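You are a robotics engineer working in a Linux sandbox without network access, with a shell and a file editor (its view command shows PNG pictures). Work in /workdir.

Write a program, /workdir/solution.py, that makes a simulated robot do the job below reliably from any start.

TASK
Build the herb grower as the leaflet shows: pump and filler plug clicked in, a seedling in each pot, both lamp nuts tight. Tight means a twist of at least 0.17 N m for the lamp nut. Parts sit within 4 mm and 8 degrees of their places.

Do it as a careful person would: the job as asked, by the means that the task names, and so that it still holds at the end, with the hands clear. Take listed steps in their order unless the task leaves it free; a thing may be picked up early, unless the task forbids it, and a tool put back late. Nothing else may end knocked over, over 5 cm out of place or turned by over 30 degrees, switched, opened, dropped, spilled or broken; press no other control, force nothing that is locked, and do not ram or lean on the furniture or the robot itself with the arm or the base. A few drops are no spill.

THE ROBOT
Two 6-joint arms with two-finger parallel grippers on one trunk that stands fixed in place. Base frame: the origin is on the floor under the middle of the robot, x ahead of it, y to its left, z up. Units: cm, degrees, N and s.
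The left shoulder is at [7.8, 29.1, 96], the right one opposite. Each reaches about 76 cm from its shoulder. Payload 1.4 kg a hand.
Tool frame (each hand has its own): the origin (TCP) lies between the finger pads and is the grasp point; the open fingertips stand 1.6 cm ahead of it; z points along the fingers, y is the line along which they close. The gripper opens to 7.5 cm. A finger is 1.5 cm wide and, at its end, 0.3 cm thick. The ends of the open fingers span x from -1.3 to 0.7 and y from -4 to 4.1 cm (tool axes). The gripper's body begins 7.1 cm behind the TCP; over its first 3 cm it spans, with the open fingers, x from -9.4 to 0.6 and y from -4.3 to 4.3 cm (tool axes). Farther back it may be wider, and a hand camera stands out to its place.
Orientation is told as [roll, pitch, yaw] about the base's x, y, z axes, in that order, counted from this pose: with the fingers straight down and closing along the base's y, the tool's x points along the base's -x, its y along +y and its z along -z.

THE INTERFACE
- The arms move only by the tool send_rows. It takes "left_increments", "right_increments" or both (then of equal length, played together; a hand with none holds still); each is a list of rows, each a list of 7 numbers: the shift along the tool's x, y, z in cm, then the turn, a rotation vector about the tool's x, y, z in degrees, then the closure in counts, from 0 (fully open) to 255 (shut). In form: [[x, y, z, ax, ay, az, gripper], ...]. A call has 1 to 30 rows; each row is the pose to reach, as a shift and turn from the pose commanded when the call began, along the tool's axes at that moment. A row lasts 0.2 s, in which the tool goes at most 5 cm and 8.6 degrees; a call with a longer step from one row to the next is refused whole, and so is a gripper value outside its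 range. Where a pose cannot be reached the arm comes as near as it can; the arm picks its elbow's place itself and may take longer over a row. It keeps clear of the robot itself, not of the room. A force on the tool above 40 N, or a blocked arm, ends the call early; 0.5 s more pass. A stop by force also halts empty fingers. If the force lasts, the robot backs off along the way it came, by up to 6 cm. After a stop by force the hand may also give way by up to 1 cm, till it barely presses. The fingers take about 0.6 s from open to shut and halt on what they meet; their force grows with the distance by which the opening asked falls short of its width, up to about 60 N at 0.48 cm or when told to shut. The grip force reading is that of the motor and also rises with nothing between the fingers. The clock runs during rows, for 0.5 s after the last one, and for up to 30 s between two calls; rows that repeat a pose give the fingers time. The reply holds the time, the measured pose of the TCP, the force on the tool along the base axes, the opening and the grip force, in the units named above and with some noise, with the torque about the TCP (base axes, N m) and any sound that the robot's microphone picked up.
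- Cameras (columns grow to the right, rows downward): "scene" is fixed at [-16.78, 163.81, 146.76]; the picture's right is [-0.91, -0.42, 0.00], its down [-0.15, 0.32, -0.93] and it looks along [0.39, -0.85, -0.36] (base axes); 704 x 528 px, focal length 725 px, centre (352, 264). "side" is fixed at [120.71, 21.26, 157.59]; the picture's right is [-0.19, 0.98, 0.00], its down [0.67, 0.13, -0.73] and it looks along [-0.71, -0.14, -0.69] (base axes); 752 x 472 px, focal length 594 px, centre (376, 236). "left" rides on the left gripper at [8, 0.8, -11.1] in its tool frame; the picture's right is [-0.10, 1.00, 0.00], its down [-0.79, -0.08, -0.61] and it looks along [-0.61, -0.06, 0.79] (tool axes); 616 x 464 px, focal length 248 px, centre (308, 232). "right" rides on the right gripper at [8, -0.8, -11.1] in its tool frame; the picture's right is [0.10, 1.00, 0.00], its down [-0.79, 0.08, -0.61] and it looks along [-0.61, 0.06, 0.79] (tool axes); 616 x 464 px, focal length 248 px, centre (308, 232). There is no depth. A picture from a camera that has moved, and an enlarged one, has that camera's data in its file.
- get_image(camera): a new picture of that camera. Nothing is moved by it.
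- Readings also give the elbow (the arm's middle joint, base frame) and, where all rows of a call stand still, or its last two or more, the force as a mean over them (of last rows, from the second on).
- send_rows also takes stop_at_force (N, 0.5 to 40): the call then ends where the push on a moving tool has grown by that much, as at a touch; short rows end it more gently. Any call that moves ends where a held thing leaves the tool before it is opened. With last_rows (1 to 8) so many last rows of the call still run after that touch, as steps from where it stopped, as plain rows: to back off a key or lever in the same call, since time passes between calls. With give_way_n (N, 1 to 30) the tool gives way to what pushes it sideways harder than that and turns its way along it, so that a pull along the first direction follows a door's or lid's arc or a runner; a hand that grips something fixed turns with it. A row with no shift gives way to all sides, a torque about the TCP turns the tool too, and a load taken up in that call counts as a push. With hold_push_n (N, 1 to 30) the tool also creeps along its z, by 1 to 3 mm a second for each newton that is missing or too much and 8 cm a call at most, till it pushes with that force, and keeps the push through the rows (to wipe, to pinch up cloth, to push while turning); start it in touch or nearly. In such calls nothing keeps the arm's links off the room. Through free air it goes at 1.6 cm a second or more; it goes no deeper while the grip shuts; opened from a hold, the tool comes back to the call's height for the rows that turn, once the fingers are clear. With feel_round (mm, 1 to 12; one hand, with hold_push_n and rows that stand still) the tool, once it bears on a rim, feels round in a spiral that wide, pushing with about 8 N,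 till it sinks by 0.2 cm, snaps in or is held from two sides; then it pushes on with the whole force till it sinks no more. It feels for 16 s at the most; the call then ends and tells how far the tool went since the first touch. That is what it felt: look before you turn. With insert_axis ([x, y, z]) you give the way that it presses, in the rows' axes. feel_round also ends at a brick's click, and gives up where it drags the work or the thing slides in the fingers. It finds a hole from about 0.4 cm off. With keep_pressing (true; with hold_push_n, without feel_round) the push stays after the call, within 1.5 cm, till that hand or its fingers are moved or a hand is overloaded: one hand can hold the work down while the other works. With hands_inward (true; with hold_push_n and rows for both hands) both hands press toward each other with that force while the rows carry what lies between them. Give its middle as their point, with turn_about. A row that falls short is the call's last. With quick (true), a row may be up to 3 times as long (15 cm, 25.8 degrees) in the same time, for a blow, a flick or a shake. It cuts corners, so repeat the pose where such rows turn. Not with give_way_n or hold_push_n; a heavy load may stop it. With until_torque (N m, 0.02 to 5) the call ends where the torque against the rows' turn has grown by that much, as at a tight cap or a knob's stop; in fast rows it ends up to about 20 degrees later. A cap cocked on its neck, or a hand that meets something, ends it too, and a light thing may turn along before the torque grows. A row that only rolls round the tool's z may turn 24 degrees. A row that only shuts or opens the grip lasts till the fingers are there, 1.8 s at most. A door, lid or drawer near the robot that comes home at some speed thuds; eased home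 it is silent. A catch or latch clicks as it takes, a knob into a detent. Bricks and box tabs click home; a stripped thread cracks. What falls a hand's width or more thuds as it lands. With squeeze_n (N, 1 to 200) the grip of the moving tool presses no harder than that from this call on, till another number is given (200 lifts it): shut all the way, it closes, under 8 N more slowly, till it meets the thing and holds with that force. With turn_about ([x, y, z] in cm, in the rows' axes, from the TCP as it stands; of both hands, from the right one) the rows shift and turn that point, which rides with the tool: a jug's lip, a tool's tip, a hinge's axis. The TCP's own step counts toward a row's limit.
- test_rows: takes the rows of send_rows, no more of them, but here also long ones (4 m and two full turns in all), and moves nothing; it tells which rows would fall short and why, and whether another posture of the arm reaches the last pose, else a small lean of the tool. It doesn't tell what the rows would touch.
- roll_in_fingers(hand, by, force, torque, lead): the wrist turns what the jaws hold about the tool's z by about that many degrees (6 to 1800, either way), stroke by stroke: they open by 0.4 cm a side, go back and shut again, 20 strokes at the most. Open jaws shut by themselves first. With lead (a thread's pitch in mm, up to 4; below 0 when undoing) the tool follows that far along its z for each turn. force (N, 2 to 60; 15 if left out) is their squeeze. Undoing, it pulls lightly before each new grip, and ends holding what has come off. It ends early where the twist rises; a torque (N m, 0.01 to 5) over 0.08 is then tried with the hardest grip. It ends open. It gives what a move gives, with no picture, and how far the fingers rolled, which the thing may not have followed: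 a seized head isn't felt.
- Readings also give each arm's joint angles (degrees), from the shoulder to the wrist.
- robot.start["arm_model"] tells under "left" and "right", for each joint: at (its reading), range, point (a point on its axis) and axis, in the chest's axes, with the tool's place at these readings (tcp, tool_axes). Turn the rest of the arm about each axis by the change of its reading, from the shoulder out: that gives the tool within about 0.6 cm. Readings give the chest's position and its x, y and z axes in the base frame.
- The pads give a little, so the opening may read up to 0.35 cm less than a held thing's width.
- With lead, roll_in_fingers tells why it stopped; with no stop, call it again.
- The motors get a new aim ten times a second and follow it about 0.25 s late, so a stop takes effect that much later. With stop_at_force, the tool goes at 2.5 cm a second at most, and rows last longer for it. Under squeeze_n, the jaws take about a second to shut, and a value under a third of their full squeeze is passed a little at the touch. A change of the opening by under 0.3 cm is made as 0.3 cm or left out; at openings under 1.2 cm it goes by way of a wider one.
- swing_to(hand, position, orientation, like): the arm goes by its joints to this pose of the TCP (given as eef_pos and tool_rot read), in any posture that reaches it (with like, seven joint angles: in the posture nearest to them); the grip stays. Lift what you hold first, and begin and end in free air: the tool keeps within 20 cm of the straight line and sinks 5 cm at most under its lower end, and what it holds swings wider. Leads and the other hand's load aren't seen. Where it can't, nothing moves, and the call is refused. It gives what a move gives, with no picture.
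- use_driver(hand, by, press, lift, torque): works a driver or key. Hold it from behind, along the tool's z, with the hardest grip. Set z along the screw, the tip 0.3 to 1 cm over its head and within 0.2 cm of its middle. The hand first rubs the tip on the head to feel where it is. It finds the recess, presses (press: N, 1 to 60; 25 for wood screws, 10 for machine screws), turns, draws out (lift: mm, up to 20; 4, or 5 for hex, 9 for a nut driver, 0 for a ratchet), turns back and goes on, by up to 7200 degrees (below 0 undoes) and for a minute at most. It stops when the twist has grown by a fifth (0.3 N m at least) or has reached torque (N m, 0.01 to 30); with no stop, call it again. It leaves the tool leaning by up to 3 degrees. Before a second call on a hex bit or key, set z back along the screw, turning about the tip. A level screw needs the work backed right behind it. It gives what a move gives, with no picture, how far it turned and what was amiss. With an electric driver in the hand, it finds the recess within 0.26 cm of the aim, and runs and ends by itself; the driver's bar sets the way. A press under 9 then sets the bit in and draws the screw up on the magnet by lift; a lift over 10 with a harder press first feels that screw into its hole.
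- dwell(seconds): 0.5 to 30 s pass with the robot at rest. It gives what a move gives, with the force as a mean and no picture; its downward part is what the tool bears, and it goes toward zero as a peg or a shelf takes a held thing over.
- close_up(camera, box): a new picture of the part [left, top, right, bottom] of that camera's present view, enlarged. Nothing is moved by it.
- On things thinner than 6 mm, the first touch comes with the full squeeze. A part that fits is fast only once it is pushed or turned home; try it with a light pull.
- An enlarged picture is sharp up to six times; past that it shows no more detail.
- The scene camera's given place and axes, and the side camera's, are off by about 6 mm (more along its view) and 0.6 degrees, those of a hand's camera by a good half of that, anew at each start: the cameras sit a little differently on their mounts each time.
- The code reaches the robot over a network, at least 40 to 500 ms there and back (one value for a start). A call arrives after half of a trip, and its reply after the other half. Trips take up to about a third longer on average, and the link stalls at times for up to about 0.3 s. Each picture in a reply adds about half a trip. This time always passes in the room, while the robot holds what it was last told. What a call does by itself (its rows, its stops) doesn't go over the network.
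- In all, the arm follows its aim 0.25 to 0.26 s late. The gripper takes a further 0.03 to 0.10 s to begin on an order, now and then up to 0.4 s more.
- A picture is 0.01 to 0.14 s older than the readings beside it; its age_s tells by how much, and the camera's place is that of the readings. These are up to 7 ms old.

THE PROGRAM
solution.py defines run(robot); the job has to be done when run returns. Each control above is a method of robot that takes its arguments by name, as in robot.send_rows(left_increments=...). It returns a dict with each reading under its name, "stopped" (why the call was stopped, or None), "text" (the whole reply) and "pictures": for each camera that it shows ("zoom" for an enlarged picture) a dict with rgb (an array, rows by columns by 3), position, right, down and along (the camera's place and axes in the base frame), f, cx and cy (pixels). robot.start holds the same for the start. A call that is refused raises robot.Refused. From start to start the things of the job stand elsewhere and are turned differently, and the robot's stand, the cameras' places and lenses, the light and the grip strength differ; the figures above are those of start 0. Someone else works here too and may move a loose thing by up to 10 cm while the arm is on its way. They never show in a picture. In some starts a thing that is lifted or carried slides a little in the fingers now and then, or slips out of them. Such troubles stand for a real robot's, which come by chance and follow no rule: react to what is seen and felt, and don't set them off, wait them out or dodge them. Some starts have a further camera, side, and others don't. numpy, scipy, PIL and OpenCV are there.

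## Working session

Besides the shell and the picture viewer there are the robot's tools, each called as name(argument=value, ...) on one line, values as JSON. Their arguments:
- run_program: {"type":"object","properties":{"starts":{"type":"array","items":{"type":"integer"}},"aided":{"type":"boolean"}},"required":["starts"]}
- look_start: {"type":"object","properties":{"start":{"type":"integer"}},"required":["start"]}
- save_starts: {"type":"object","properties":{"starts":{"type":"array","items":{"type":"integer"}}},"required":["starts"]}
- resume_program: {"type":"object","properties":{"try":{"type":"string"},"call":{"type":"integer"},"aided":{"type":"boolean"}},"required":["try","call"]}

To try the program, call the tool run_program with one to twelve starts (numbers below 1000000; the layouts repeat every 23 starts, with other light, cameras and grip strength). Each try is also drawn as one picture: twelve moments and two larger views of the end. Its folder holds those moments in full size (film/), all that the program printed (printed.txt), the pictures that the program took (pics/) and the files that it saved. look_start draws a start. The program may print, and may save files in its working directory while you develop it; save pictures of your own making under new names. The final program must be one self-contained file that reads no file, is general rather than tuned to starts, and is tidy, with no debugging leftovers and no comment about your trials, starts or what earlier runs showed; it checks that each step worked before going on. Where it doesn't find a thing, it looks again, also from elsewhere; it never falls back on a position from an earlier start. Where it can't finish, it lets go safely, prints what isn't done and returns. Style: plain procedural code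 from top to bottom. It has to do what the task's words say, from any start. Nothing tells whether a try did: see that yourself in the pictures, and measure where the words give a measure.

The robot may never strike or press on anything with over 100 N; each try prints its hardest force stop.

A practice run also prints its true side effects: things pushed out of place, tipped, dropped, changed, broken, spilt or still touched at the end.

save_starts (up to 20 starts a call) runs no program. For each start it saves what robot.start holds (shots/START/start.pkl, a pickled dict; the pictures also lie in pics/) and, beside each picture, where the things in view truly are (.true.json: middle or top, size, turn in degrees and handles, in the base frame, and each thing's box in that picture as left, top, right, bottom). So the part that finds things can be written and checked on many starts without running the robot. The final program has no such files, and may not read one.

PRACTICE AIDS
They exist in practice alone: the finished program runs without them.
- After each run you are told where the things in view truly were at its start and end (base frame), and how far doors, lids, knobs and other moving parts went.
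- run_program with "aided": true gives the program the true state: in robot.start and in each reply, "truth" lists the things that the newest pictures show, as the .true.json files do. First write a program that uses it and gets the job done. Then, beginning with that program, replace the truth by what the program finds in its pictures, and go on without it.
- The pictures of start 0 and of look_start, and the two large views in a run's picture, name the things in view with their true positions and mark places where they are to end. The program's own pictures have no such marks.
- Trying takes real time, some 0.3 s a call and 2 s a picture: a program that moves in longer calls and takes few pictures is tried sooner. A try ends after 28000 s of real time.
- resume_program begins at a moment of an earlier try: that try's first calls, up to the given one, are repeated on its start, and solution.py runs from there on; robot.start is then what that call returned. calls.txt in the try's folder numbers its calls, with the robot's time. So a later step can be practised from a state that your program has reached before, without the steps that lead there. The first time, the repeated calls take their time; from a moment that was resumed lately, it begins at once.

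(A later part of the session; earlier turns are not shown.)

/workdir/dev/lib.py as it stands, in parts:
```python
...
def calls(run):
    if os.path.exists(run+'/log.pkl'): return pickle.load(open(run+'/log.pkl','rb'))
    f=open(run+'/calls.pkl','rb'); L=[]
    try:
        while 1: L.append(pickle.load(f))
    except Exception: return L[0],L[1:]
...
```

run_program(starts=[159,160,161,208,209,210,211,212,213,214,215,235], aided=true)

```text
start 159: the program ran to its end; ended at 1470 s after 748 calls; force stops 0; side effects: none; picture: runs/071_start159/film.png
truly, at the start (base frame, cm): grower tank middle [47.0, 42.5, 77.9], turned -90.0 degrees; pot deck middle [59.5, 69.5, 76.4], turned -90.0 degrees; grow pot middle [41.9, 83.6, 77.0], turned 142.0 degrees; seedling plug middle [35.4, 16.6, 78.2], turned 0.0 degrees; grow pot middle [44.5, 74.6, 77.0], turned -119.0 degrees; seedling plug middle [56.6, 22.2, 78.2], turned 79.0 degrees; grow pot middle [35.6, 47.0, 77.0], turned 27.0 degrees; seedling plug middle [51.5, -4.5, 75.5], turned 173.0 degrees; grow pot middle [35.0, 55.0, 77.0], turned -79.0 degrees; seedling plug middle [59.2, 2.2, 78.2], turned -175.0 degrees; lamp post middle [55.6, 12.5, 76.4], turned -90.0 degrees; lamp post middle [55.6, 6.0, 76.4], turned -90.0 degrees; lamp bar middle [61.8, 35.0, 75.7], turned -90.0 degrees; water pump middle [35.2, 81.2, 76.2], turned 73.0 degrees; filler plug middle [32.9, 71.5, 75.0], turned 128.0 degrees; lamp nut middle [38.4, -6.2, 74.6], turned -56.0 degrees
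truly, at the end (base frame, cm): grower tank middle [46.9, 42.5, 77.9], turned -90.0 degrees; pot deck middle [46.8, 42.5, 81.7], turned -90.0 degrees; grow pot middle [46.7, 53.1, 80.2], turned 166.0 degrees; seedling plug middle [46.7, 53.1, 81.8], turned -86.0 degrees; grow pot middle [46.8, 47.7, 80.2], turned 148.0 degrees; seedling plug middle [46.9, 47.7, 81.8], turned 145.0 degrees; grow pot middle [47.0, 37.3, 80.2], turned -25.0 degrees; seedling plug middle [46.8, 31.9, 81.8], turned -72.0 degrees; grow pot middle [46.9, 31.9, 80.2], turned 106.0 degrees; seedling plug middle [47.0, 37.4, 81.8], turned -176.0 degrees; lamp post middle [46.9, 57.7, 85.9], turned -94.0 degrees; lamp post middle [47.0, 27.2, 85.9], turned -95.0 degrees; lamp bar middle [46.9, 42.5, 93.1], turned -90.0 degrees; water pump middle [46.9, 42.5, 77.9], turned 104.0 degrees; filler plug middle [46.8, 42.5, 83.6], turned -168.0 degrees; lamp nut middle [47.0, 27.2, 94.2], turned 4.0 degrees
real 3038 s, cpu 371 s, 311 MB

start 160: the program ran to its end; ended at 1430 s after 788 calls; force stops 0; side effects: none; picture: runs/071_start160/film.png
truly, at the start (base frame, cm): grower tank middle [52.0, 7.5, 77.9], turned -90.0 degrees; pot deck middle [64.5, 34.5, 76.4], turned -90.0 degrees; grow pot middle [54.5, 53.9, 76.1], turned 82.0 degrees; seedling plug middle [42.2, -39.4, 77.3], turned 179.0 degrees; grow pot middle [54.0, 38.0, 77.0], turned -90.0 degrees; seedling plug middle [58.3, -33.4, 78.2], turned -72.0 degrees; grow pot middle [54.0, 30.0, 77.0], turned -90.0 degrees; seedling plug middle [62.4, -40.2, 77.3], turned -97.0 degrees; grow pot middle [42.4, 28.9, 77.0], turned -61.0 degrees; seedling plug middle [34.0, -29.7, 75.5], turned 92.0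 degrees; lamp post middle [60.6, -22.5, 76.4], turned -90.0 degrees; lamp post middle [60.6, -29.0, 76.4], turned -90.0 degrees; lamp bar middle [66.8, 0.0, 75.7], turned -90.0 degrees; water pump middle [35.0, 38.0, 75.3], turned -100.0 degrees; filler plug middle [42.6, 35.8, 75.8], turned -82.0 degrees; lamp nut middle [56.6, -18.0, 75.5], turned -13.0 degrees
truly, at the end (base frame, cm): grower tank middle [52.0, 7.5, 77.9], turned -90.0 degrees; pot deck middle [51.9, 7.4, 81.7], turned -90.0 degrees; grow pot middle [51.9, 17.9, 80.2], turned 99.0 degrees; seedling plug middle [51.9, 17.9, 81.8], turned -163.0 degrees; grow pot middle [51.9, 12.7, 80.2], turned -71.0 degrees; seedling plug middle [51.8, 12.6, 81.8], turned -59.0 degrees; grow pot middle [51.9, 2.3, 80.2], turned -115.0 degrees; seedling plug middle [51.9, 2.3, 81.8], turned -72.0 degrees; grow pot middle [51.8, -3.1, 80.2], turned -45.0 degrees; seedling plug middle [51.9, -3.2, 81.8], turned 23.0 degrees; lamp post middle [52.0, -7.7, 85.9], turned -95.0 degrees; lamp post middle [52.0, 22.7, 85.9], turned -95.0 degrees; lamp bar middle [52.1, 7.4, 93.1], turned -90.0 degrees; water pump middle [52.0, 7.5, 77.9], turned -118.0 degrees; filler plug middle [51.9, 7.4, 83.6], turned 76.0 degrees; lamp nut middle [52.0, -7.7, 94.2], turned 90.0 degrees
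real 2938 s, cpu 329 s, 324 MB

start 161: the program ran to its end; ended at 1377 s after 735 calls; force stops 0; side effects: none; picture: runs/071_start161/film.png
truly, at the start (base frame, cm): grower tank middle [52.0, 12.5, 77.9], turned -90.0 degrees; pot deck middle [64.5, 39.5, 76.4], turned -90.0 degrees; grow pot middle [42.3, 58.2, 75.8], turned 177.0 degrees; seedling plug middle [41.0, -22.0, 78.2], turned -85.0 degrees; grow pot middle [54.0, 43.0, 77.0], turned -90.0 degrees; seedling plug middle [46.2, -14.8, 78.2], turned -53.0 degrees; grow pot middle [43.6, 36.9, 77.0], turned -158.0 degrees; seedling plug middle [37.6, -27.7, 77.3], turned -103.0 degrees; grow pot middle [42.2, 14.3, 77.0], turned -91.0 degrees; seedling plug middle [66.8, -31.1, 77.3], turned -44.0 degrees; lamp post middle [60.6, -17.5, 76.4], turned -90.0 degrees; lamp post middle [60.6, -24.0, 76.4], turned -90.0 degrees; lamp bar middle [66.8, 5.0, 75.7], turned -90.0 degrees; water pump middle [48.1, 51.5, 76.2], turned -147.0 degrees; filler plug middle [37.0, 44.8, 74.9], turned 141.0 degrees; lamp nut middle [57.6, -10.5, 75.5], turned -115.0 degrees
truly, at the end (base frame, cm): grower tank middle [52.0, 12.5, 77.9], turned -90.0 degrees; pot deck middle [52.0, 12.5, 81.7], turned -90.0 degrees; grow pot middle [52.0, 23.1, 80.2], turned 81.0 degrees; seedling plug middle [52.0, 17.8, 81.8], turned -71.0 degrees; grow pot middle [52.0, 17.8, 80.2], turned -84.0 degrees; seedling plug middle [52.0, 23.1, 81.8], turned 3.0 degrees; grow pot middle [51.9, 2.0, 80.2], turned 73.0 degrees; seedling plug middle [52.0, 7.4, 81.8], turned 24.0 degrees; grow pot middle [52.0, 7.4, 80.2], turned -99.0 degrees; seedling plug middle [52.0, 2.0, 81.8], turned -11.0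 degrees; lamp post middle [52.0, 27.7, 85.9], turned -95.0 degrees; lamp post middle [52.0, -2.7, 85.9], turned -95.0 degrees; lamp bar middle [52.1, 12.5, 93.1], turned -90.0 degrees; water pump middle [52.0, 12.5, 77.9], turned 176.0 degrees; filler plug middle [52.0, 12.5, 83.6], turned 16.0 degrees; lamp nut middle [52.0, -2.7, 94.2], turned -129.0 degrees
real 2989 s, cpu 351 s, 298 MB

start 208: the program ran to its end; ended at 1480 s after 784 calls; force stops 0; side effects: none; picture: runs/071_start208/film.png
truly, at the start (base frame, cm): grower tank middle [52.0, 7.5, 77.9], turned -90.0 degrees; pot deck middle [64.5, 34.5, 76.4], turned -90.0 degrees; grow pot middle [40.5, 56.1, 76.1], turned 127.0 degrees; seedling plug middle [60.1, -34.4, 78.2], turned 38.0 degrees; grow pot middle [35.4, 42.0, 75.8], turned -111.0 degrees; seedling plug middle [41.7, -43.4, 77.3], turned -145.0 degrees; grow pot middle [35.0, 19.2, 75.8], turned -141.0 degrees; seedling plug middle [37.9, -19.4, 77.3], turned 71.0 degrees; grow pot middle [39.2, 30.0, 77.0], turned -12.0 degrees; seedling plug middle [40.5, -33.5, 78.2], turned 25.0 degrees; lamp post middle [60.6, -22.5, 76.4], turned -90.0 degrees; lamp post middle [60.6, -29.0, 76.4], turned -90.0 degrees; lamp bar middle [66.8, 0.0, 75.7], turned -90.0 degrees; water pump middle [59.4, 57.7, 75.3], turned 11.0 degrees; filler plug middle [50.2, 42.5, 75.8], turned 123.0 degrees; lamp nut middle [55.7, -17.3, 75.5], turned -85.0 degrees
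truly, at the end (base frame, cm): grower tank middle [49.4, 12.3, 77.9], turned -90.0 degrees; pot deck middle [49.3, 12.3, 81.7], turned -90.0 degrees; grow pot middle [49.2, 1.6, 80.2], turned 64.0 degrees; seedling plug middle [49.3, 1.5, 81.8], turned 162.0 degrees; grow pot middle [49.6, 23.0, 80.2], turned -22.0 degrees; seedling plug middle [49.3, 7.1, 81.8], turned -143.0 degrees; grow pot middle [49.4, 17.5, 80.2], turned -73.0 degrees; seedling plug middle [49.6, 23.0, 81.8], turned 112.0 degrees; grow pot middle [49.4, 7.1, 80.2], turned -123.0 degrees; seedling plug middle [49.5, 17.5, 81.8], turned -4.0 degrees; lamp post middle [49.3, -2.9, 85.9], turned -95.0 degrees; lamp post middle [49.4, 27.5, 85.9], turned -95.0 degrees; lamp bar middle [49.2, 12.4, 93.1], turned -90.0 degrees; water pump middle [49.4, 12.3, 77.9], turned -8.0 degrees; filler plug middle [49.3, 12.3, 83.6], turned -121.0 degrees; lamp nut middle [49.4, 27.6, 94.2], turned -56.0 degrees
real 3159 s, cpu 429 s, 613 MB

start 209: the program ran to its end; ended at 1515 s after 795 calls; force stops 0; side effects: none; picture: runs/071_start209/film.png
truly, at the start (base frame, cm): grower tank middle [52.0, 7.5, 77.9], turned -90.0 degrees; pot deck middle [64.5, 34.5, 76.4], turned -90.0 degrees; grow pot middle [53.4, 56.2, 76.1], turned -54.0 degrees; seedling plug middle [36.3, -25.8, 77.3], turned 5.0 degrees; grow pot middle [53.4, 36.1, 77.0], turned -131.0 degrees; seedling plug middle [56.6, -43.6, 77.3], turned -40.0 degrees; grow pot middle [42.6, 13.3, 77.0], turned -62.0 degrees; seedling plug middle [40.9, -39.6, 75.5], turned 135.0 degrees; grow pot middle [40.3, 29.7, 77.0], turned 133.0 degrees; seedling plug middle [50.8, -44.8, 77.3], turned -175.0 degrees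; lamp post middle [60.6, -22.5, 76.4], turned -90.0 degrees; lamp post middle [60.6, -29.0, 76.4], turned -90.0 degrees; lamp bar middle [66.8, 0.0, 75.7], turned -90.0 degrees; water pump middle [44.5, 52.2, 75.3], turned 72.0 degrees; filler plug middle [44.2, 40.3, 75.8], turned -68.0 degrees; lamp nut middle [49.7, -29.0, 75.5], turned -50.0 degrees
truly, at the end (base frame, cm): grower tank middle [52.0, 7.5, 77.9], turned -90.0 degrees; pot deck middle [52.0, 7.5, 81.7], turned -90.0 degrees; grow pot middle [52.0, 18.2, 80.2], turned -111.0 degrees; seedling plug middle [52.1, 18.2, 81.8], turned 44.0 degrees; grow pot middle [52.0, 12.5, 80.2], turned -112.0 degrees; seedling plug middle [51.9, -3.1, 81.8], turned -5.0 degrees; grow pot middle [51.9, -3.1, 80.2], turned -86.0 degrees; seedling plug middle [52.0, 12.6, 81.8], turned -127.0 degrees; grow pot middle [51.9, 2.3, 80.2], turned 26.0 degrees; seedling plug middle [51.9, 2.2, 81.8], turned -128.0 degrees; lamp post middle [52.0, 22.7, 85.9], turned -95.0 degrees; lamp post middle [52.0, -7.7, 85.9], turned -95.0 degrees; lamp bar middle [51.9, 7.6, 93.1], turned -90.0 degrees; water pump middle [52.0, 7.5, 77.9], turned -146.0 degrees; filler plug middle [52.0, 7.5, 83.6], turned -124.0 degrees; lamp nut middle [51.9, -7.7, 94.2], turned 9.0 degrees
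real 3244 s, cpu 360 s, 514 MB

start 210: the program ran to its end; ended at 1407 s after 787 calls; force stops 0; side effects: none; picture: runs/071_start210/film.png
truly, at the start (base frame, cm): grower tank middle [57.0, 2.5, 77.9], turned -90.0 degrees; pot deck middle [69.5, 29.5, 76.4], turned -90.0 degrees; grow pot middle [49.2, 43.7, 77.0], turned -73.0 degrees; seedling plug middle [55.8, -41.2, 77.3], turned 77.0 degrees; grow pot middle [54.2, 33.5, 77.0], turned 63.0 degrees; seedling plug middle [42.4, -20.9, 77.3], turned 88.0 degrees; grow pot middle [46.9, 13.7, 77.0], turned -118.0 degrees; seedling plug middle [45.4, -37.4, 78.2], turned -164.0 degrees; grow pot middle [47.5, -2.0, 77.0], turned -55.0 degrees; seedling plug middle [53.2, -47.7, 77.3], turned 45.0 degrees; lamp post middle [65.6, -27.5, 76.4], turned -90.0 degrees; lamp post middle [65.6, -34.0, 76.4], turned -90.0 degrees; lamp bar middle [71.8, -5.0, 75.7], turned -90.0 degrees; water pump middle [51.8, 50.5, 75.3], turned -66.0 degrees; filler plug middle [42.9, 39.5, 75.0], turned -6.0 degrees; lamp nut middle [43.2, -28.5, 75.1], turned 55.0 degrees
truly, at the end (base frame, cm): grower tank middle [57.0, 2.5, 77.9], turned -90.0 degrees; pot deck middle [57.0, 2.5, 81.7], turned -90.0 degrees; grow pot middle [57.1, -2.8, 80.2], turned -140.0 degrees; seedling plug middle [57.1, -8.2, 81.8], turned 145.0 degrees; grow pot middle [57.0, 7.8, 80.2], turned 8.0 degrees; seedling plug middle [57.0, 13.2, 81.8], turned 89.0 degrees; grow pot middle [57.1, 13.1, 80.2], turned -172.0 degrees; seedling plug middle [57.0, 7.7, 81.8], turned -23.0 degrees; grow pot middle [57.0, -8.2, 80.2], turned -23.0 degrees; seedling plug middle [57.1, -2.8, 81.8], turned 85.0 degrees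; lamp post middle [57.0, -12.8, 85.9], turned -94.0 degrees; lamp post middle [57.0, 17.7, 85.9], turned -95.0 degrees; lamp bar middle [57.0, 2.6, 93.1], turned -90.0 degrees; water pump middle [57.0, 2.5, 77.9], turned 83.0 degrees; filler plug middle [57.0, 2.5, 83.6], turned -54.0 degrees; lamp nut middle [57.0, 17.7, 94.2], turned 176.0 degrees
real 3095 s, cpu 363 s, 516 MB

start 211: the program ran to its end; ended at 1125 s after 528 calls; force stops 0; side effects: none; picture: runs/071_start211/film.png
truly, at the start (base frame, cm): grower tank middle [52.0, 7.5, 77.9], turned -90.0 degrees; pot deck middle [64.5, 34.5, 76.4], turned -90.0 degrees; grow pot middle [44.6, 46.5, 77.0], turned -27.0 degrees; seedling plug middle [61.4, -40.1, 75.5], turned 8.0 degrees; grow pot middle [46.9, 37.0, 77.0], turned -83.0 degrees; seedling plug middle [54.9, -42.3, 77.3], turned -169.0 degrees; grow pot middle [34.5, 16.4, 75.8], turned -133.0 degrees; seedling plug middle [53.9, -15.5, 78.2], turned 88.0 degrees; grow pot middle [41.1, 28.7, 77.0], turned -135.0 degrees; seedling plug middle [49.1, -39.8, 77.3], turned -64.0 degrees; lamp post middle [60.6, -22.5, 76.4], turned -90.0 degrees; lamp post middle [60.6, -29.0, 76.4], turned -90.0 degrees; lamp bar middle [66.8, 0.0, 75.7], turned -90.0 degrees; water pump middle [47.2, 54.7, 75.3], turned 113.0 degrees; filler plug middle [41.4, 39.3, 75.8], turned -17.0 degrees; lamp nut middle [50.3, -33.9, 75.5], turned -179.0 degrees
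truly, at the end (base frame, cm): grower tank middle [52.0, 7.5, 77.9], turned -90.0 degrees; pot deck middle [52.0, 7.6, 81.7], turned -90.0 degrees; grow pot middle [52.1, -3.0, 80.2], turned -50.0 degrees; seedling plug middle [52.0, -3.1, 81.8], turned 150.0 degrees; grow pot middle [52.1, 18.3, 80.2], turned 17.0 degrees; seedling plug middle [51.9, 2.4, 81.8], turned -130.0 degrees; grow pot middle [52.0, 12.8, 80.2], turned 18.0 degrees; seedling plug middle [52.1, 12.8, 81.8], turned 73.0 degrees; grow pot middle [52.0, 2.4, 80.2], turned -146.0 degrees; seedling plug middle [52.1, 18.3, 81.8], turned 3.0 degrees; lamp post middle [58.6, -27.5, 76.4], turned -130.0 degrees; lamp post middle [60.6, -29.8, 76.4], turned -92.0 degrees; lamp bar middle [66.8, 0.0, 75.7], turned -90.0 degrees; water pump middle [52.0, 7.5, 77.9], turned 153.0 degrees; filler plug middle [52.0, 7.6, 83.6], turned -50.0 degrees; lamp nut middle [50.3, -33.9, 75.5], turned -179.0 degrees
real 2359 s, cpu 419 s, 343 MB

start 212: the program ran to its end; ended at 1253 s after 679 calls; force stops 0; side effects: none; picture: runs/071_start212/film.png
truly, at the start (base frame, cm): grower tank middle [35.0, 45.6, 77.9], turned -45.0 degrees; pot deck middle [24.7, 73.5, 76.4], turned -45.0 degrees; grow pot middle [-2.8, 66.7, 77.0], turned 30.0 degrees; seedling plug middle [41.3, 22.5, 78.2], turned -148.0 degrees; grow pot middle [17.9, 66.7, 77.0], turned 70.0 degrees; seedling plug middle [70.0, 13.4, 77.3], turned -148.0 degrees; grow pot middle [20.3, 38.4, 76.1], turned -172.0 degrees; seedling plug middle [74.3, 23.1, 77.3], turned 11.0 degrees; grow pot middle [11.7, 52.6, 77.0], turned -105.0 degrees; seedling plug middle [66.9, 19.9, 78.2], turned -131.0 degrees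; lamp post middle [62.3, 30.5, 76.4], turned -45.0 degrees; lamp post middle [66.9, 25.9, 76.4], turned -45.0 degrees; lamp bar middle [50.8, 50.8, 75.7], turned -45.0 degrees; water pump middle [-2.1, 78.1, 75.3], turned 124.0 degrees; filler plug middle [7.8, 63.9, 75.8], turned 21.0 degrees; lamp nut middle [57.0, 32.0, 75.5], turned -125.0 degrees
truly, at the end (base frame, cm): grower tank middle [35.0, 45.6, 77.9], turned -45.0 degrees; pot deck middle [35.0, 45.5, 81.7], turned -45.0 degrees; grow pot middle [42.5, 38.0, 80.2], turned -134.0 degrees; seedling plug middle [27.4, 52.9, 81.8], turned -85.0 degrees; grow pot middle [38.6, 41.9, 80.2], turned -107.0 degrees; seedling plug middle [38.7, 42.0, 81.8], turned -132.0 degrees; grow pot middle [31.3, 49.1, 80.2], turned -80.0 degrees; seedling plug middle [42.5, 37.9, 81.8], turned 96.0 degrees; grow pot middle [27.5, 53.0, 80.2], turned 179.0 degrees; seedling plug middle [31.3, 49.1, 81.8], turned -124.0 degrees; lamp post middle [24.3, 56.4, 85.9], turned 40.0 degrees; lamp post middle [45.7, 34.8, 85.9], turned -140.0 degrees; lamp bar middle [35.1, 45.6, 93.1], turned -45.0 degrees; water pump middle [35.0, 45.6, 77.9], turned 144.0 degrees; filler plug middle [35.0, 45.5, 83.6], turned 76.0 degrees; lamp nut middle [24.3, 56.4, 94.2], turned -149.0 degrees
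real 2862 s, cpu 347 s, 320 MB

start 213: the program ran to its end; ended at 1505 s after 825 calls; force stops 0; side effects: none; picture: runs/071_start213/film.png
truly, at the start (base frame, cm): grower tank middle [51.9, 2.3, 77.9], turned -89.0 degrees; pot deck middle [64.5, 34.5, 76.4], turned -90.0 degrees; grow pot middle [40.3, 43.4, 77.0], turned -166.0 degrees; seedling plug middle [37.2, -24.5, 77.3], turned -128.0 degrees; grow pot middle [52.5, 36.2, 77.0], turned -166.0 degrees; seedling plug middle [36.5, -18.4, 77.3], turned 75.0 degrees; grow pot middle [39.3, 13.8, 77.0], turned -116.0 degrees; seedling plug middle [41.3, -41.3, 77.3], turned -69.0 degrees; grow pot middle [37.1, 22.1, 76.1], turned 105.0 degrees; seedling plug middle [37.2, -35.5, 77.3], turned -168.0 degrees; lamp post middle [60.6, -22.5, 76.4], turned -90.0 degrees; lamp post middle [60.6, -29.0, 76.4], turned -90.0 degrees; lamp bar middle [66.8, 0.0, 75.7], turned -90.0 degrees; water pump middle [51.6, 55.4, 75.3], turned 9.0 degrees; filler plug middle [44.3, 36.3, 75.8], turned -113.0 degrees; lamp nut middle [48.9, -43.3, 74.6], turned 21.0 degrees
truly, at the end (base frame, cm): grower tank middle [51.5, 2.5, 77.9], turned -89.0 degrees; pot deck middle [51.5, 2.6, 81.7], turned -89.0 degrees; grow pot middle [51.7, -2.6, 80.2], turned -151.0 degrees; seedling plug middle [51.3, 7.6, 81.8], turned 161.0 degrees; grow pot middle [51.3, 7.7, 80.2], turned 147.0 degrees; seedling plug middle [51.3, 13.1, 81.8], turned 107.0 degrees; grow pot middle [51.8, -8.1, 80.2], turned -104.0 degrees; seedling plug middle [51.8, -2.6, 81.8], turned -52.0 degrees; grow pot middle [51.3, 13.1, 80.2], turned -107.0 degrees; seedling plug middle [51.8, -8.0, 81.8], turned 38.0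 degrees; lamp post middle [51.2, 17.7, 85.9], turned -93.0 degrees; lamp post middle [51.9, -12.7, 85.9], turned -94.0 degrees; lamp bar middle [51.5, 2.7, 93.1], turned -88.0 degrees; water pump middle [51.5, 2.5, 77.9], turned 133.0 degrees; filler plug middle [51.5, 2.6, 83.6], turned -178.0 degrees; lamp nut middle [51.2, 17.7, 94.2], turned 119.0 degrees
real 3097 s, cpu 389 s, 495 MB

start 214: the program ran to its end; ended at 1350 s after 733 calls; force stops 0; side effects: none; picture: runs/071_start214/film.png
truly, at the start (base frame, cm): grower tank middle [52.0, 17.5, 77.9], turned -90.0 degrees; pot deck middle [64.5, 44.5, 76.4], turned -90.0 degrees; grow pot middle [46.2, 66.1, 76.1], turned 25.0 degrees; seedling plug middle [37.1, -25.7, 77.3], turned -137.0 degrees; grow pot middle [49.4, 51.5, 77.0], turned 52.0 degrees; seedling plug middle [63.1, -26.0, 77.3], turned -39.0 degrees; grow pot middle [52.5, 44.1, 77.0], turned -79.0 degrees; seedling plug middle [54.4, -5.0, 78.2], turned -87.0 degrees; grow pot middle [35.6, 16.2, 75.8], turned 101.0 degrees; seedling plug middle [50.4, -33.6, 77.3], turned -8.0 degrees; lamp post middle [60.6, -12.5, 76.4], turned -90.0 degrees; lamp post middle [60.6, -19.0, 76.4], turned -90.0 degrees; lamp bar middle [66.8, 10.0, 75.7], turned -90.0 degrees; water pump middle [41.6, 57.4, 76.2], turned -142.0 degrees; filler plug middle [37.1, 46.3, 74.9], turned 78.0 degrees; lamp nut middle [56.1, -27.7, 74.6], turned -103.0 degrees
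truly, at the end (base frame, cm): grower tank middle [52.0, 17.5, 77.9], turned -90.0 degrees; pot deck middle [52.0, 17.5, 81.7], turned -90.0 degrees; grow pot middle [52.1, 28.1, 80.2], turned -77.0 degrees; seedling plug middle [52.0, 22.7, 81.8], turned -61.0 degrees; grow pot middle [52.2, 12.3, 80.2], turned 17.0 degrees; seedling plug middle [52.0, 6.9, 81.8], turned 46.0 degrees; grow pot middle [52.0, 7.0, 80.2], turned -134.0 degrees; seedling plug middle [52.0, 28.1, 81.8], turned -126.0 degrees; grow pot middle [52.0, 22.7, 80.2], turned -171.0 degrees; seedling plug middle [52.1, 12.3, 81.8], turned 59.0 degrees; lamp post middle [52.0, 32.7, 85.9], turned -95.0 degrees; lamp post middle [52.0, 2.3, 85.9], turned -5.0 degrees; lamp bar middle [52.0, 17.5, 93.1], turned -90.0 degrees; water pump middle [52.0, 17.5, 77.9], turned -165.0 degrees; filler plug middle [52.0, 17.5, 83.6], turned 137.0 degrees; lamp nut middle [52.0, 2.3, 94.2], turned -58.0 degrees
real 2952 s, cpu 336 s, 289 MB

start 215: the program ran to its end; ended at 1501 s after 730 calls; force stops 0; side effects: none; picture: runs/071_start215/film.png
truly, at the start (base frame, cm): grower tank middle [52.0, 17.5, 77.9], turned -90.0 degrees; pot deck middle [64.5, 44.5, 76.4], turned -90.0 degrees; grow pot middle [40.1, 65.3, 76.1], turned -12.0 degrees; seedling plug middle [44.6, -32.2, 77.3], turned 141.0 degrees; grow pot middle [55.3, 45.7, 77.0], turned -116.0 degrees; seedling plug middle [64.5, -25.8, 77.3], turned -85.0 degrees; grow pot middle [41.1, 32.5, 77.0], turned -118.0 degrees; seedling plug middle [52.3, -5.5, 78.2], turned -123.0 degrees; grow pot middle [35.7, 43.6, 75.8], turned 75.0 degrees; seedling plug middle [38.2, -29.9, 77.3], turned -33.0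 degrees; lamp post middle [60.6, -12.5, 76.4], turned -90.0 degrees; lamp post middle [60.6, -19.0, 76.4], turned -90.0 degrees; lamp bar middle [66.8, 10.0, 75.7], turned -90.0 degrees; water pump middle [51.7, 63.3, 75.3], turned 84.0 degrees; filler plug middle [46.0, 47.5, 75.8], turned -90.0 degrees; lamp nut middle [40.0, -12.4, 75.5], turned 8.0 degrees
truly, at the end (base frame, cm): grower tank middle [52.0, 17.5, 77.9], turned -90.0 degrees; pot deck middle [51.9, 17.6, 81.7], turned -90.0 degrees; grow pot middle [52.0, 12.4, 80.2], turned 140.0 degrees; seedling plug middle [52.0, 12.5, 81.8], turned -103.0 degrees; grow pot middle [52.0, 28.2, 80.2], turned -174.0 degrees; seedling plug middle [51.9, 6.9, 81.8], turned -85.0 degrees; grow pot middle [51.9, 7.1, 80.2], turned -147.0 degrees; seedling plug middle [52.0, 28.3, 81.8], turned -101.0 degrees; grow pot middle [51.9, 22.8, 80.2], turned -99.0 degrees; seedling plug middle [52.0, 22.9, 81.8], turned 46.0 degrees; lamp post middle [52.0, 32.7, 85.9], turned -95.0 degrees; lamp post middle [52.0, 2.3, 85.9], turned -95.0 degrees; lamp bar middle [52.1, 17.5, 93.1], turned -90.0 degrees; water pump middle [52.0, 17.5, 77.9], turned -29.0 degrees; filler plug middle [51.9, 17.6, 83.6], turned -161.0 degrees; lamp nut middle [52.0, 32.7, 94.2], turned 61.0 degrees
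real 3127 s, cpu 358 s, 328 MB

start 235: the program ran to its end; ended at 1373 s after 730 calls; force stops 0; side effects: none; picture: runs/071_start235/film.png
truly, at the start (base frame, cm): grower tank middle [35.0, 45.6, 77.9], turned -45.0 degrees; pot deck middle [24.7, 73.5, 76.4], turned -45.0 degrees; grow pot middle [-2.8, 66.7, 77.0], turned 30.0 degrees; seedling plug middle [41.3, 22.5, 78.2], turned -148.0 degrees; grow pot middle [17.9, 66.7, 77.0], turned 70.0 degrees; seedling plug middle [70.0, 13.4, 77.3], turned -148.0 degrees; grow pot middle [20.3, 38.4, 76.1], turned -172.0 degrees; seedling plug middle [74.3, 23.1, 77.3], turned 11.0 degrees; grow pot middle [11.7, 52.6, 77.0], turned -105.0 degrees; seedling plug middle [66.9, 19.9, 78.2], turned -131.0 degrees; lamp post middle [62.3, 30.5, 76.4], turned -45.0 degrees; lamp post middle [66.9, 25.9, 76.4], turned -45.0 degrees; lamp bar middle [50.8, 50.8, 75.7], turned -45.0 degrees; water pump middle [-2.1, 78.1, 75.3], turned 124.0 degrees; filler plug middle [7.8, 63.9, 75.8], turned 21.0 degrees; lamp nut middle [57.0, 32.0, 75.5], turned -125.0 degrees
truly, at the end (base frame, cm): grower tank middle [35.0, 45.6, 77.9], turned -45.0 degrees; pot deck middle [35.0, 45.5, 81.7], turned -45.0 degrees; grow pot middle [27.6, 53.1, 80.2], turned 23.0 degrees; seedling plug middle [27.7, 53.1, 81.8], turned 125.0 degrees; grow pot middle [42.6, 38.0, 80.2], turned 104.0 degrees; seedling plug middle [38.6, 41.9, 81.8], turned -21.0 degrees; grow pot middle [31.4, 49.2, 80.2], turned -70.0 degrees; seedling plug middle [42.5, 38.0, 81.8], turned 113.0 degrees; grow pot middle [38.7, 41.8, 80.2], turned 156.0 degrees; seedling plug middle [31.3, 49.1, 81.8], turned -121.0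 degrees; lamp post middle [24.3, 56.4, 85.9], turned 41.0 degrees; lamp post middle [45.8, 34.9, 85.9], turned -140.0 degrees; lamp bar middle [35.0, 45.7, 93.1], turned 135.0 degrees; water pump middle [35.0, 45.6, 77.9], turned 163.0 degrees; filler plug middle [35.0, 45.5, 83.6], turned 83.0 degrees; lamp nut middle [24.3, 56.4, 94.2], turned -146.0 degrees
real 3000 s, cpu 341 s, 319 MB
```

```bash
cd /workdir && cp tmp/final_3.py solution.py; for d in runs/071_*; do echo "== $d $(grep -h END $d/log.txt)"; grep -h -E "TROUBLE|Error|thud" $d/log.txt|cut -c1-110; done; awk '/take post/{f=1} f' runs/071_start211/log.txt | grep -v -E "WATCH|kept|site|Trouble:|refit tank" | cut -c1-200 | head -90
```

```text
== runs/071_start159 [746 1470s] END 0
[284 522s] TROUBLE the pot can't be put there as it is held
[286 524s] TROUBLE the pot can't be put there as it is held
== runs/071_start160 [786 1430s] END 0
[89 173s] TROUBLE stopped in row 7 (left hand): the held thing left the tool; the commanded pose is now the me
[301 523s] TROUBLE the pot isn't where it was
== runs/071_start161 [733 1377s] END 0
[82 161s] TROUBLE the pump isn't where it was
== runs/071_start208 [782 1480s] END 0
== runs/071_start209 [793 1514s] END 0
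[115 230s] TROUBLE the pump isn't where it was
== runs/071_start210 [785 1406s] END 0
[674 1178s] TROUBLE the post isn't where it was
== runs/071_start211 [526 1124s] END 3
[160 340s] TROUBLE the tank isn't where it was
    #406 heard: thud
[407 808s] TROUBLE stopped in row 6 (right hand): the held thing left the tool; the commanded pose is now the 
[425 843s] TROUBLE no way was found to get the post to its seat
[435 887s] TROUBLE no way was found to get the post to its seat
[445 911s] TROUBLE no way was found to get the post to its seat
[455 934s] TROUBLE no way was found to get the post to its seat
[465 960s] TROUBLE no way was found to get the post to its seat
[475 985s] TROUBLE no way was found to get the post to its seat
[485 1008s] TROUBLE no way was found to get the post to its seat
[495 1031s] TROUBLE no way was found to get the post to its seat
[505 1056s] TROUBLE no way was found to get the post to its seat
[515 1082s] TROUBLE no way was found to get the post to its seat
[525 1108s] TROUBLE no way was found to get the post to its seat
== runs/071_start212 [677 1253s] END 0
== runs/071_start213 [823 1504s] END 0
[107 196s] TROUBLE stopped in row 6 (left hand): the held thing left the tool; the commanded pose is now the m
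[493 832s] TROUBLE stopped in row 6 (right hand): the held thing left the tool; the commanded pose is now the 
== runs/071_start214 [731 1350s] END 0
== runs/071_start215 [728 1500s] END 0
== runs/071_start235 [728 1373s] END 0
[394 770s] take post right 47.59 [ 60.55 -22.54  76.26] tilt 90 tool [ 0.71 -0.   -0.71] rest [41.9  13.48 75.44]
[397 792s]   refit post n223 m0.91 w0.85 err [ 0.05  0.02 -0.14] tilt 89.8/90 |
[398 794s]    home [-0.24 -0.03 -0.28  0.19  0.31 -0.43] [-0.7  0.7  0.7]
[399 795s]    home [-0.03 -0.04 -0.08 -0.18  0.11 -0.16] [0.3 0.2 0.2]
[400 797s]    home [-0.02 -0.13 -0.07 -0.17  0.11 -0.15] [-0.6  0.4  1.1]
[401 798s]    home [ 0.13  0.02  0.02 -0.18  0.01 -0.07] [ 0.2  0.9 -0.1]
[402 799s]    home [ 0.14 -0.08  0.1   0.11  0.01 -0.06] [-3.4 -0.7  0.6]
[403 800s]    fingers 1.33 50.4 [-1.53 -0.18  1.03]
[404 801s]    fingers 1.33 49.9 [-1.52 -0.52  1.07]
[404 801s] upward 27.01
    STOP stopped in row 6 (right hand): the held thing left the tool; the commanded pose is now the measured one
    #406 heard: thud
[407 808s] TROUBLE stopped in row 6 (right hand): the held thing left the tool; the commanded pose is now the measured one
[409 811s]    fingers 2.89 0.1 [-0.24  0.    0.17]
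      [ 58.65 -27.64  76.47] 5 post 91 g13.7 s0.69 m0.84| post 88 g13.1 s0.65 m0.73| post 88 g13.1 s0.65 m0.71|
[425 843s] looked 6 missing [] post err [ 0.01 -0.17 -0.15] tilt 90.0/90
[425 843s] TROUBLE no way was found to get the post to its seat
      [ 58.62 -27.56  76.43] 4 post 90 g21.6 s0.82 m0.83| post 89 g20.7 s0.79 m0.73| post 89 g20.6 s0.79 m0.72|
[435 887s] looked 4 missing [] post err [ 0.03 -0.04 -0.15] tilt 90.0/90
[435 887s] TROUBLE no way was found to get the post to its seat
      [ 58.68 -27.55  76.3 ] 4 post 90 g21.9 s0.83 m0.83| post 89 g20.7 s0.80 m0.74| post 89 g20.7 s0.80 m0.73|
[445 911s] looked 4 missing [] post err [ 0.02 -0.07 -0.16] tilt 90.0/90
[445 911s] TROUBLE no way was found to get the post to its seat
      [ 58.62 -27.59  76.48] 4 post 89 g20.7 s0.78 m0.84| post 90 g19.7 s0.76 m0.71| post 90 g19.7 s0.75 m0.71|
[455 934s] looked 4 missing [] post err [ 0.03 -0.08 -0.15] tilt 90.0/90
[455 934s] TROUBLE no way was found to get the post to its seat
      [ 58.66 -27.53  76.41] 4 post 90 g21.7 s0.82 m0.85| post 89 g20.6 s0.78 m0.76| post 89 g20.7 s0.78 m0.75|
[465 960s] looked 4 missing [] post err [ 0.05 -0.02 -0.15] tilt 90.0/90
[465 960s] TROUBLE no way was found to get the post to its seat
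      [ 58.62 -27.6   76.41] 4 post 90 g22.3 s0.87 m0.95| post 89 g21.2 s0.83 m0.84| post 89 g21.2 s0.82 m0.83|
[475 985s] looked 4 missing [] post err [ 0.02 -0.11 -0.15] tilt 90.0/90
[475 985s] TROUBLE no way was found to get the post to its seat
      [ 58.66 -27.62  76.51] 4 post 90 g21.1 s0.82 m0.89| post 89 g20.4 s0.79 m0.79| post 89 g20.0 s0.77 m0.68|
[485 1008s] looked 4 missing [] post err [ 0.08 -0.04 -0.15] tilt 90.0/90
[485 1008s] TROUBLE no way was found to get the post to its seat
      [ 58.64 -27.54  76.35] 4 post 90 g20.9 s0.80 m0.83| post 89 g20.7 s0.79 m0.82| post 89 g20.1 s0.77 m0.74|
[495 1031s] looked 4 missing [] post err [ 0.04 -0.05 -0.15] tilt 90.0/90
[495 1031s] TROUBLE no way was found to get the post to its seat
      [ 58.61 -27.6   76.5 ] 4 post 90 g21.7 s0.83 m0.92| post 89 g20.8 s0.80 m0.80| post 89 g20.8 s0.81 m0.79|
[505 1056s] looked 4 missing [] post err [ 0.02 -0.07 -0.14] tilt 90.0/90
[505 1056s] TROUBLE no way was found to get the post to its seat
      [ 58.64 -27.62  76.45] 4 post 90 g22.0 s0.85 m0.92| post 89 g21.0 s0.82 m0.79| post 89 g20.7 s0.81 m0.78|
[515 1082s] looked 4 missing [] post err [ 0.05 -0.07 -0.15] tilt 90.0/90
[515 1082s] TROUBLE no way was found to get the post to its seat
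      [ 58.67 -27.59  76.46] 4 post 90 g21.6 s0.83 m0.91| post 89 g20.7 s0.80 m0.83| post 89 g20.7 s0.80 m0.82|
[525 1108s] looked 4 missing [] post err [ 0.08 -0.08 -0.15] tilt 90.0/90
[525 1108s] TROUBLE no way was found to get the post to its seat
Not done: post, bar, nut, because no way was found to get the post to its seat.
[526 1124s] END 3
FINAL plug [-0.1  0.   8.7] 0 | pot [5.1 0.  5.3] 0 | pot [-5.3  0.   5.3] 0 | pot [10.5  0.1  5.3] 0 | pot [-10.8   0.1   5.3] 0 | tank [0. 0. 3.] 0 | bar [ 7.5 14.8  0.8] 0 | nut [41.4 -1.7  0.6] 0 
```

```bash
cd /workdir && cat > dev/pp.py <<'E'
import cv2,numpy as np,glob,os,sys
def pics(d):
    C=[l.split() for l in open(d+'/calls.txt')]
    P=[int(c[0]) for c in C if c[3] in('get_image','close_up')]
    fs=[f for f in sorted(glob.glob(d+'/pics/*.png'),key=lambda f:int(os.path.basename(f).split('_')[0])) if not os.path.basename(f).startswith('000')]
    return dict(zip(P,fs))
F=pics('/workdir/runs/'+sys.argv[1]); I=[]
for n in F:
    if int(sys.argv[2])<=n<=int(sys.argv[3]):
        im=cv2.resize(cv2.imread(F[n]),(513,386)); cv2.putText(im,str(n),(2,18),0,.7,(0,255,255),2); I.append(im)
while len(I)%3: I.append(I[0]*0)
cv2.imwrite('/workdir/tmp/m.png',np.vstack([np.hstack(I[i:i+3]) for i in range(0,len(I),3)]))
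E
python dev/pp.py 071_start211 431 435; sed -n 250,330p src/plan.py; sed -n '/^\[66[0-9]/,/^\[690/p' runs/071_start210/log.txt | cut -c1-200 | head -30
```

```text
def free_rests(body, count=200, tipped=0):
    """Poses in which a part could be put down for a while, on the mat or the table, well clear of edges and all else.

    They may be tipped by up to an angle, so that the part touches down with one edge."""
    kind, mat = body["kind"], of_kind("mat")[0]
    rests = []
    tilts = [tilt for tilt in RESTS[kind] if tilt not in (45, 180)]
    for _ in range(60 * count):
        place = apply(mat["T"], CHANCE.uniform(-1, 1, 3) * [58, 22, 0] + JOB["table"] * UP)
        floor = "mat" if clearances(place[None], [mat])[0] < 0 else "table"
        tilt = CHANCE.choice(tilts + tilts[-1:]) + CHANCE.uniform(-tipped, tipped)
        T = resting(kind, *place[:2], JOB[floor], tilt, CHANCE.uniform(0, 360))["T"]
        points, rim = apply(T, body["shape"]["skin"]), rim_of(floor)
        inside = all(cv2.pointPolygonTest(rim, point[:2], True) > (1 if floor == "mat" else 4) for point in points[::3])
        others = [one for one in JOB["scene"] if one is not body and one["kind"] not in ("table", floor)]
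        if inside and clearances(points, others, 1.6).min() > 1.5:
            rests.append(T)
            if len(rests) == count:
                break
    return rests


def plan_moves(body, seat, rests, start=None):
    """The cheapest way to get a part to its seat, by way of any of the rests, as (hand, tool pose, next rest) for the
    first move, with the cost of them all. The next rest is None if it goes straight there. Gives None if there is no way."""
    kind = body["kind"]
    grasps, costs = grasps_of(kind)
    stations = np.array([body["T"] if start is None else start, shifted(seat, FALLS.get(kind, 0) * UP)] + rests)
    tools = stations[:, None, None] @ spins_of(kind) @ grasps[:, None]
    table = np.stack([awkwardness(hand, tools) for hand in HANDS], 1) + costs[:, None]
    for h, hand in enumerate(HANDS):
        table[1, h] += 10 * JOB["tries"][hand] + 30 * ramp(leeway(joints_for(hand, tools[1]))[..., 2], 24, 8)
    if kind == "nut" and seat[2, 3] > JOB["table"] + 10:
        table[1, :, grasps[:, 2, :3] @ tool_turn(0, 45)[2] < 0.99] = np.inf
    tools = np.broadcast_to(tools[:, None], (*table.shape, 4, 4))
    checked, feared, worlds = np.zeros(table.shape, bool), 0, {}
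    for count in range(3000):
        if count % 20 == 0:
            feared += 0.5
            table[~checked] += 0.5
            best = table.min(3).reshape(len(stations), -1)
        totals, trail = np.r_[0, np.full(len(stations) - 1, np.inf)], []
        for _ in range(4):
            holding = totals[:, None] + best
            arriving = holding.min(0) + best + 12
            totals = arriving.min(1)
            trail.append((totals[1], holding.argmin(0), arriving.argmin(1)))
        moves = int(np.argmin([total for total, _, _ in trail]))
        if np.isinf(trail[moves][0]):
            return None
        used, station = [], 1
        for _, sources, holds in trail[moves::-1]:
            used += [(station, holds[station]), (sources[holds[station]], holds[station])]
            station = used[-1][0]
        entries = [(n, *divmod(hold, len(grasps))) for n, hold in used]
        entries = [(*entry, table[entry].argmin()) for entry in entries]
        doubtful = sorted(entry for entry in entries if not checked[entry])
        if not doubtful:
            if start is None and rests: print('   plan',kind,round(trail[moves][0],1),checked.sum(),*['\n      %s %s %s tilt %d th %d c%.1f %s'%(HANDS[e[1]][0],e[0],stations[e[0]][:3,3],angle(stations[e[0]][:3,2],UP),np.degrees(np.arctan2(-grasps[e[2]][2,0],-grasps[e[2]][2,2])),table[e],joints_for(HANDS[e[1]],tools[e]).round()) for e in entries[::-1]])  # DEV
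            return HANDS[entries[-1][1]], tools[entries[-1]], stations[entries[-2][0]] if moves else None, trail[moves][0]
        n, h, k, _ = entry = doubtful[0]
        if (n, h) not in worlds:
            worlds[n, h] = world_with(HANDS[h], body, stations[n])
        table[entry] += crowding(HANDS[h], tools[entry], rise_of(kind, n == 1), opening_for(kind, n == 1), worlds[n, h]) - feared
        checked[entry], best[n, h * len(grasps) + k] = True, table[n, h, k].min()
    return None


def rise_of(kind, seated):
    return (6.5 if kind == "pump" else DEPTHS[kind] + 2) if seated else 5


def opening_for(kind, seated):
    return WIDTHS[kind] + (0.8 if seated else 1.5)


def world_with(hand, body, T):
    """The world as it would be with a part elsewhere and the other arm parked."""
    bodies = [dict(other, T=T) if other is body else other for other in JOB["scene"]]
    return world_of(bodies, arm_bodies(other_of(hand), parked(other_of(hand)), 7.5))
[663 1165s]   refit nut n242 m0.85 w0.64 err [  3.97 -64.73 -19.73] tilt 0.3/0 |
[664 1166s]    home [-0.13  0.05 -0.6  -0.01  0.46  0.22] [-0.6 -0.6  0.3]
[665 1167s]    home [ 0.05  0.02  0.06  0.06 -0.01 -0.08] [-1.2  0.5  0.4]
[666 1168s]    home [ 0.06  0.14 -0.08  0.03  0.09 -0.08] [-1.7  0.9  1.6]
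[667 1169s]    home [ 0.06  0.1  -0.07  0.04  0.07 -0.19] [-0.9  0.1  0.2]
[668 1170s]    home [-0.01  0.11 -0.04  0.    0.02  0.01] [-2.5  0.2  0.2]
[669 1171s]    fingers 2.34 56.8 [ 0.39 -0.65  0.17]
[670 1172s]    fingers 2.34 57.1 [-0.45 -0.08  0.71]
[670 1172s] upward 10.88
[671 1173s] kept holding nut
[674 1178s]   refit nut n178 m0.96 w0.95 err [ -0.22 -30.67   2.81] tilt 0.2/0 | post n79 m0.30 w0.07 err [-0.24 -0.3   0.06] tilt 0.2/0 |
[674 1178s]   slip? held 0.96
[674 1178s] TROUBLE the post isn't where it was
Trouble: the post isn't where it was
[674 1178s] kept STEP
[678 1182s]   refit tank n448 m0.89 w0.89 err [-0.07 -0.11 -0.04] tilt 0.2/0 |
[678 1182s] WATCH tank 448 0.89 0.89 | deck 542 0.96 0.90 | bar 1301 0.97 0.91 | plug 102 0.95 0.94 | nut 98 0.93 0.93 | pot 87 0.98 0.92 | pot 98 0.91 0.83 | pot 76 0.68 0.50 | pot 109 0.47 0.66 | pu
[678 1182s] kept holding nut
[681 1189s]   refit nut n179 m0.99 w0.97 err [ -0.22 -30.6    2.45] tilt 1.1/0 | post n85 m0.95 w0.88 err [ 0.01  0.02 -0.02] tilt 0.2/0 |
[681 1189s]   slip? held 0.99
[683 1194s] crosswise [-0.94  0.35 -0.  ]
[687 1201s]   refit nut n282 m0.94 w0.93 err [ -0.13 -30.26   0.94] tilt 0.3/0 | post n31 m0.88 w0.43 err [-0.03  0.06 -0.06] tilt 0.2/0 |
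[687 1201s]   slip? held 0.94
[689 1207s]  peck [-0.47  0.17] touch [-0.28  0.18  0.03] landed [-0.12  0.13 -0.02] [-2.9 -0.6  1.9]
[691 1210s]  peck [-0. -0.] touch [0.22 0.06 0.05] landed [ 0.02 -0.08  0.03] [3.  1.2 3.3]
[693 1214s]  peck [-0.01  0.11] touch [-0.04  0.06  0.03] landed [-0.1  -0.09 -0.34] [-4.9 -0.1 -0.3]
[695 1221s]  pressed 6 [ 0.06 -0.    0.08 -0.08 -0.07  0.01] [-2.7  0.6 -2. ] True
[696 1224s] started 105 [ 0.14 -0.06 -0.14] [-4.4 -3.5  0.1] [0.02 0.   0.07]
[698 1226s]    fingers 3.12 0.1 [0.71 0.16 0.04]
[701 1227s]   refit nut n318 m0.91 w0.87 err [  0.05 -30.49   0.51] tilt 0.6/0 | tank n0 m0.00 w0.00 err [ 0.12 -0.07 -0.04] tilt 0.2/0 |
```

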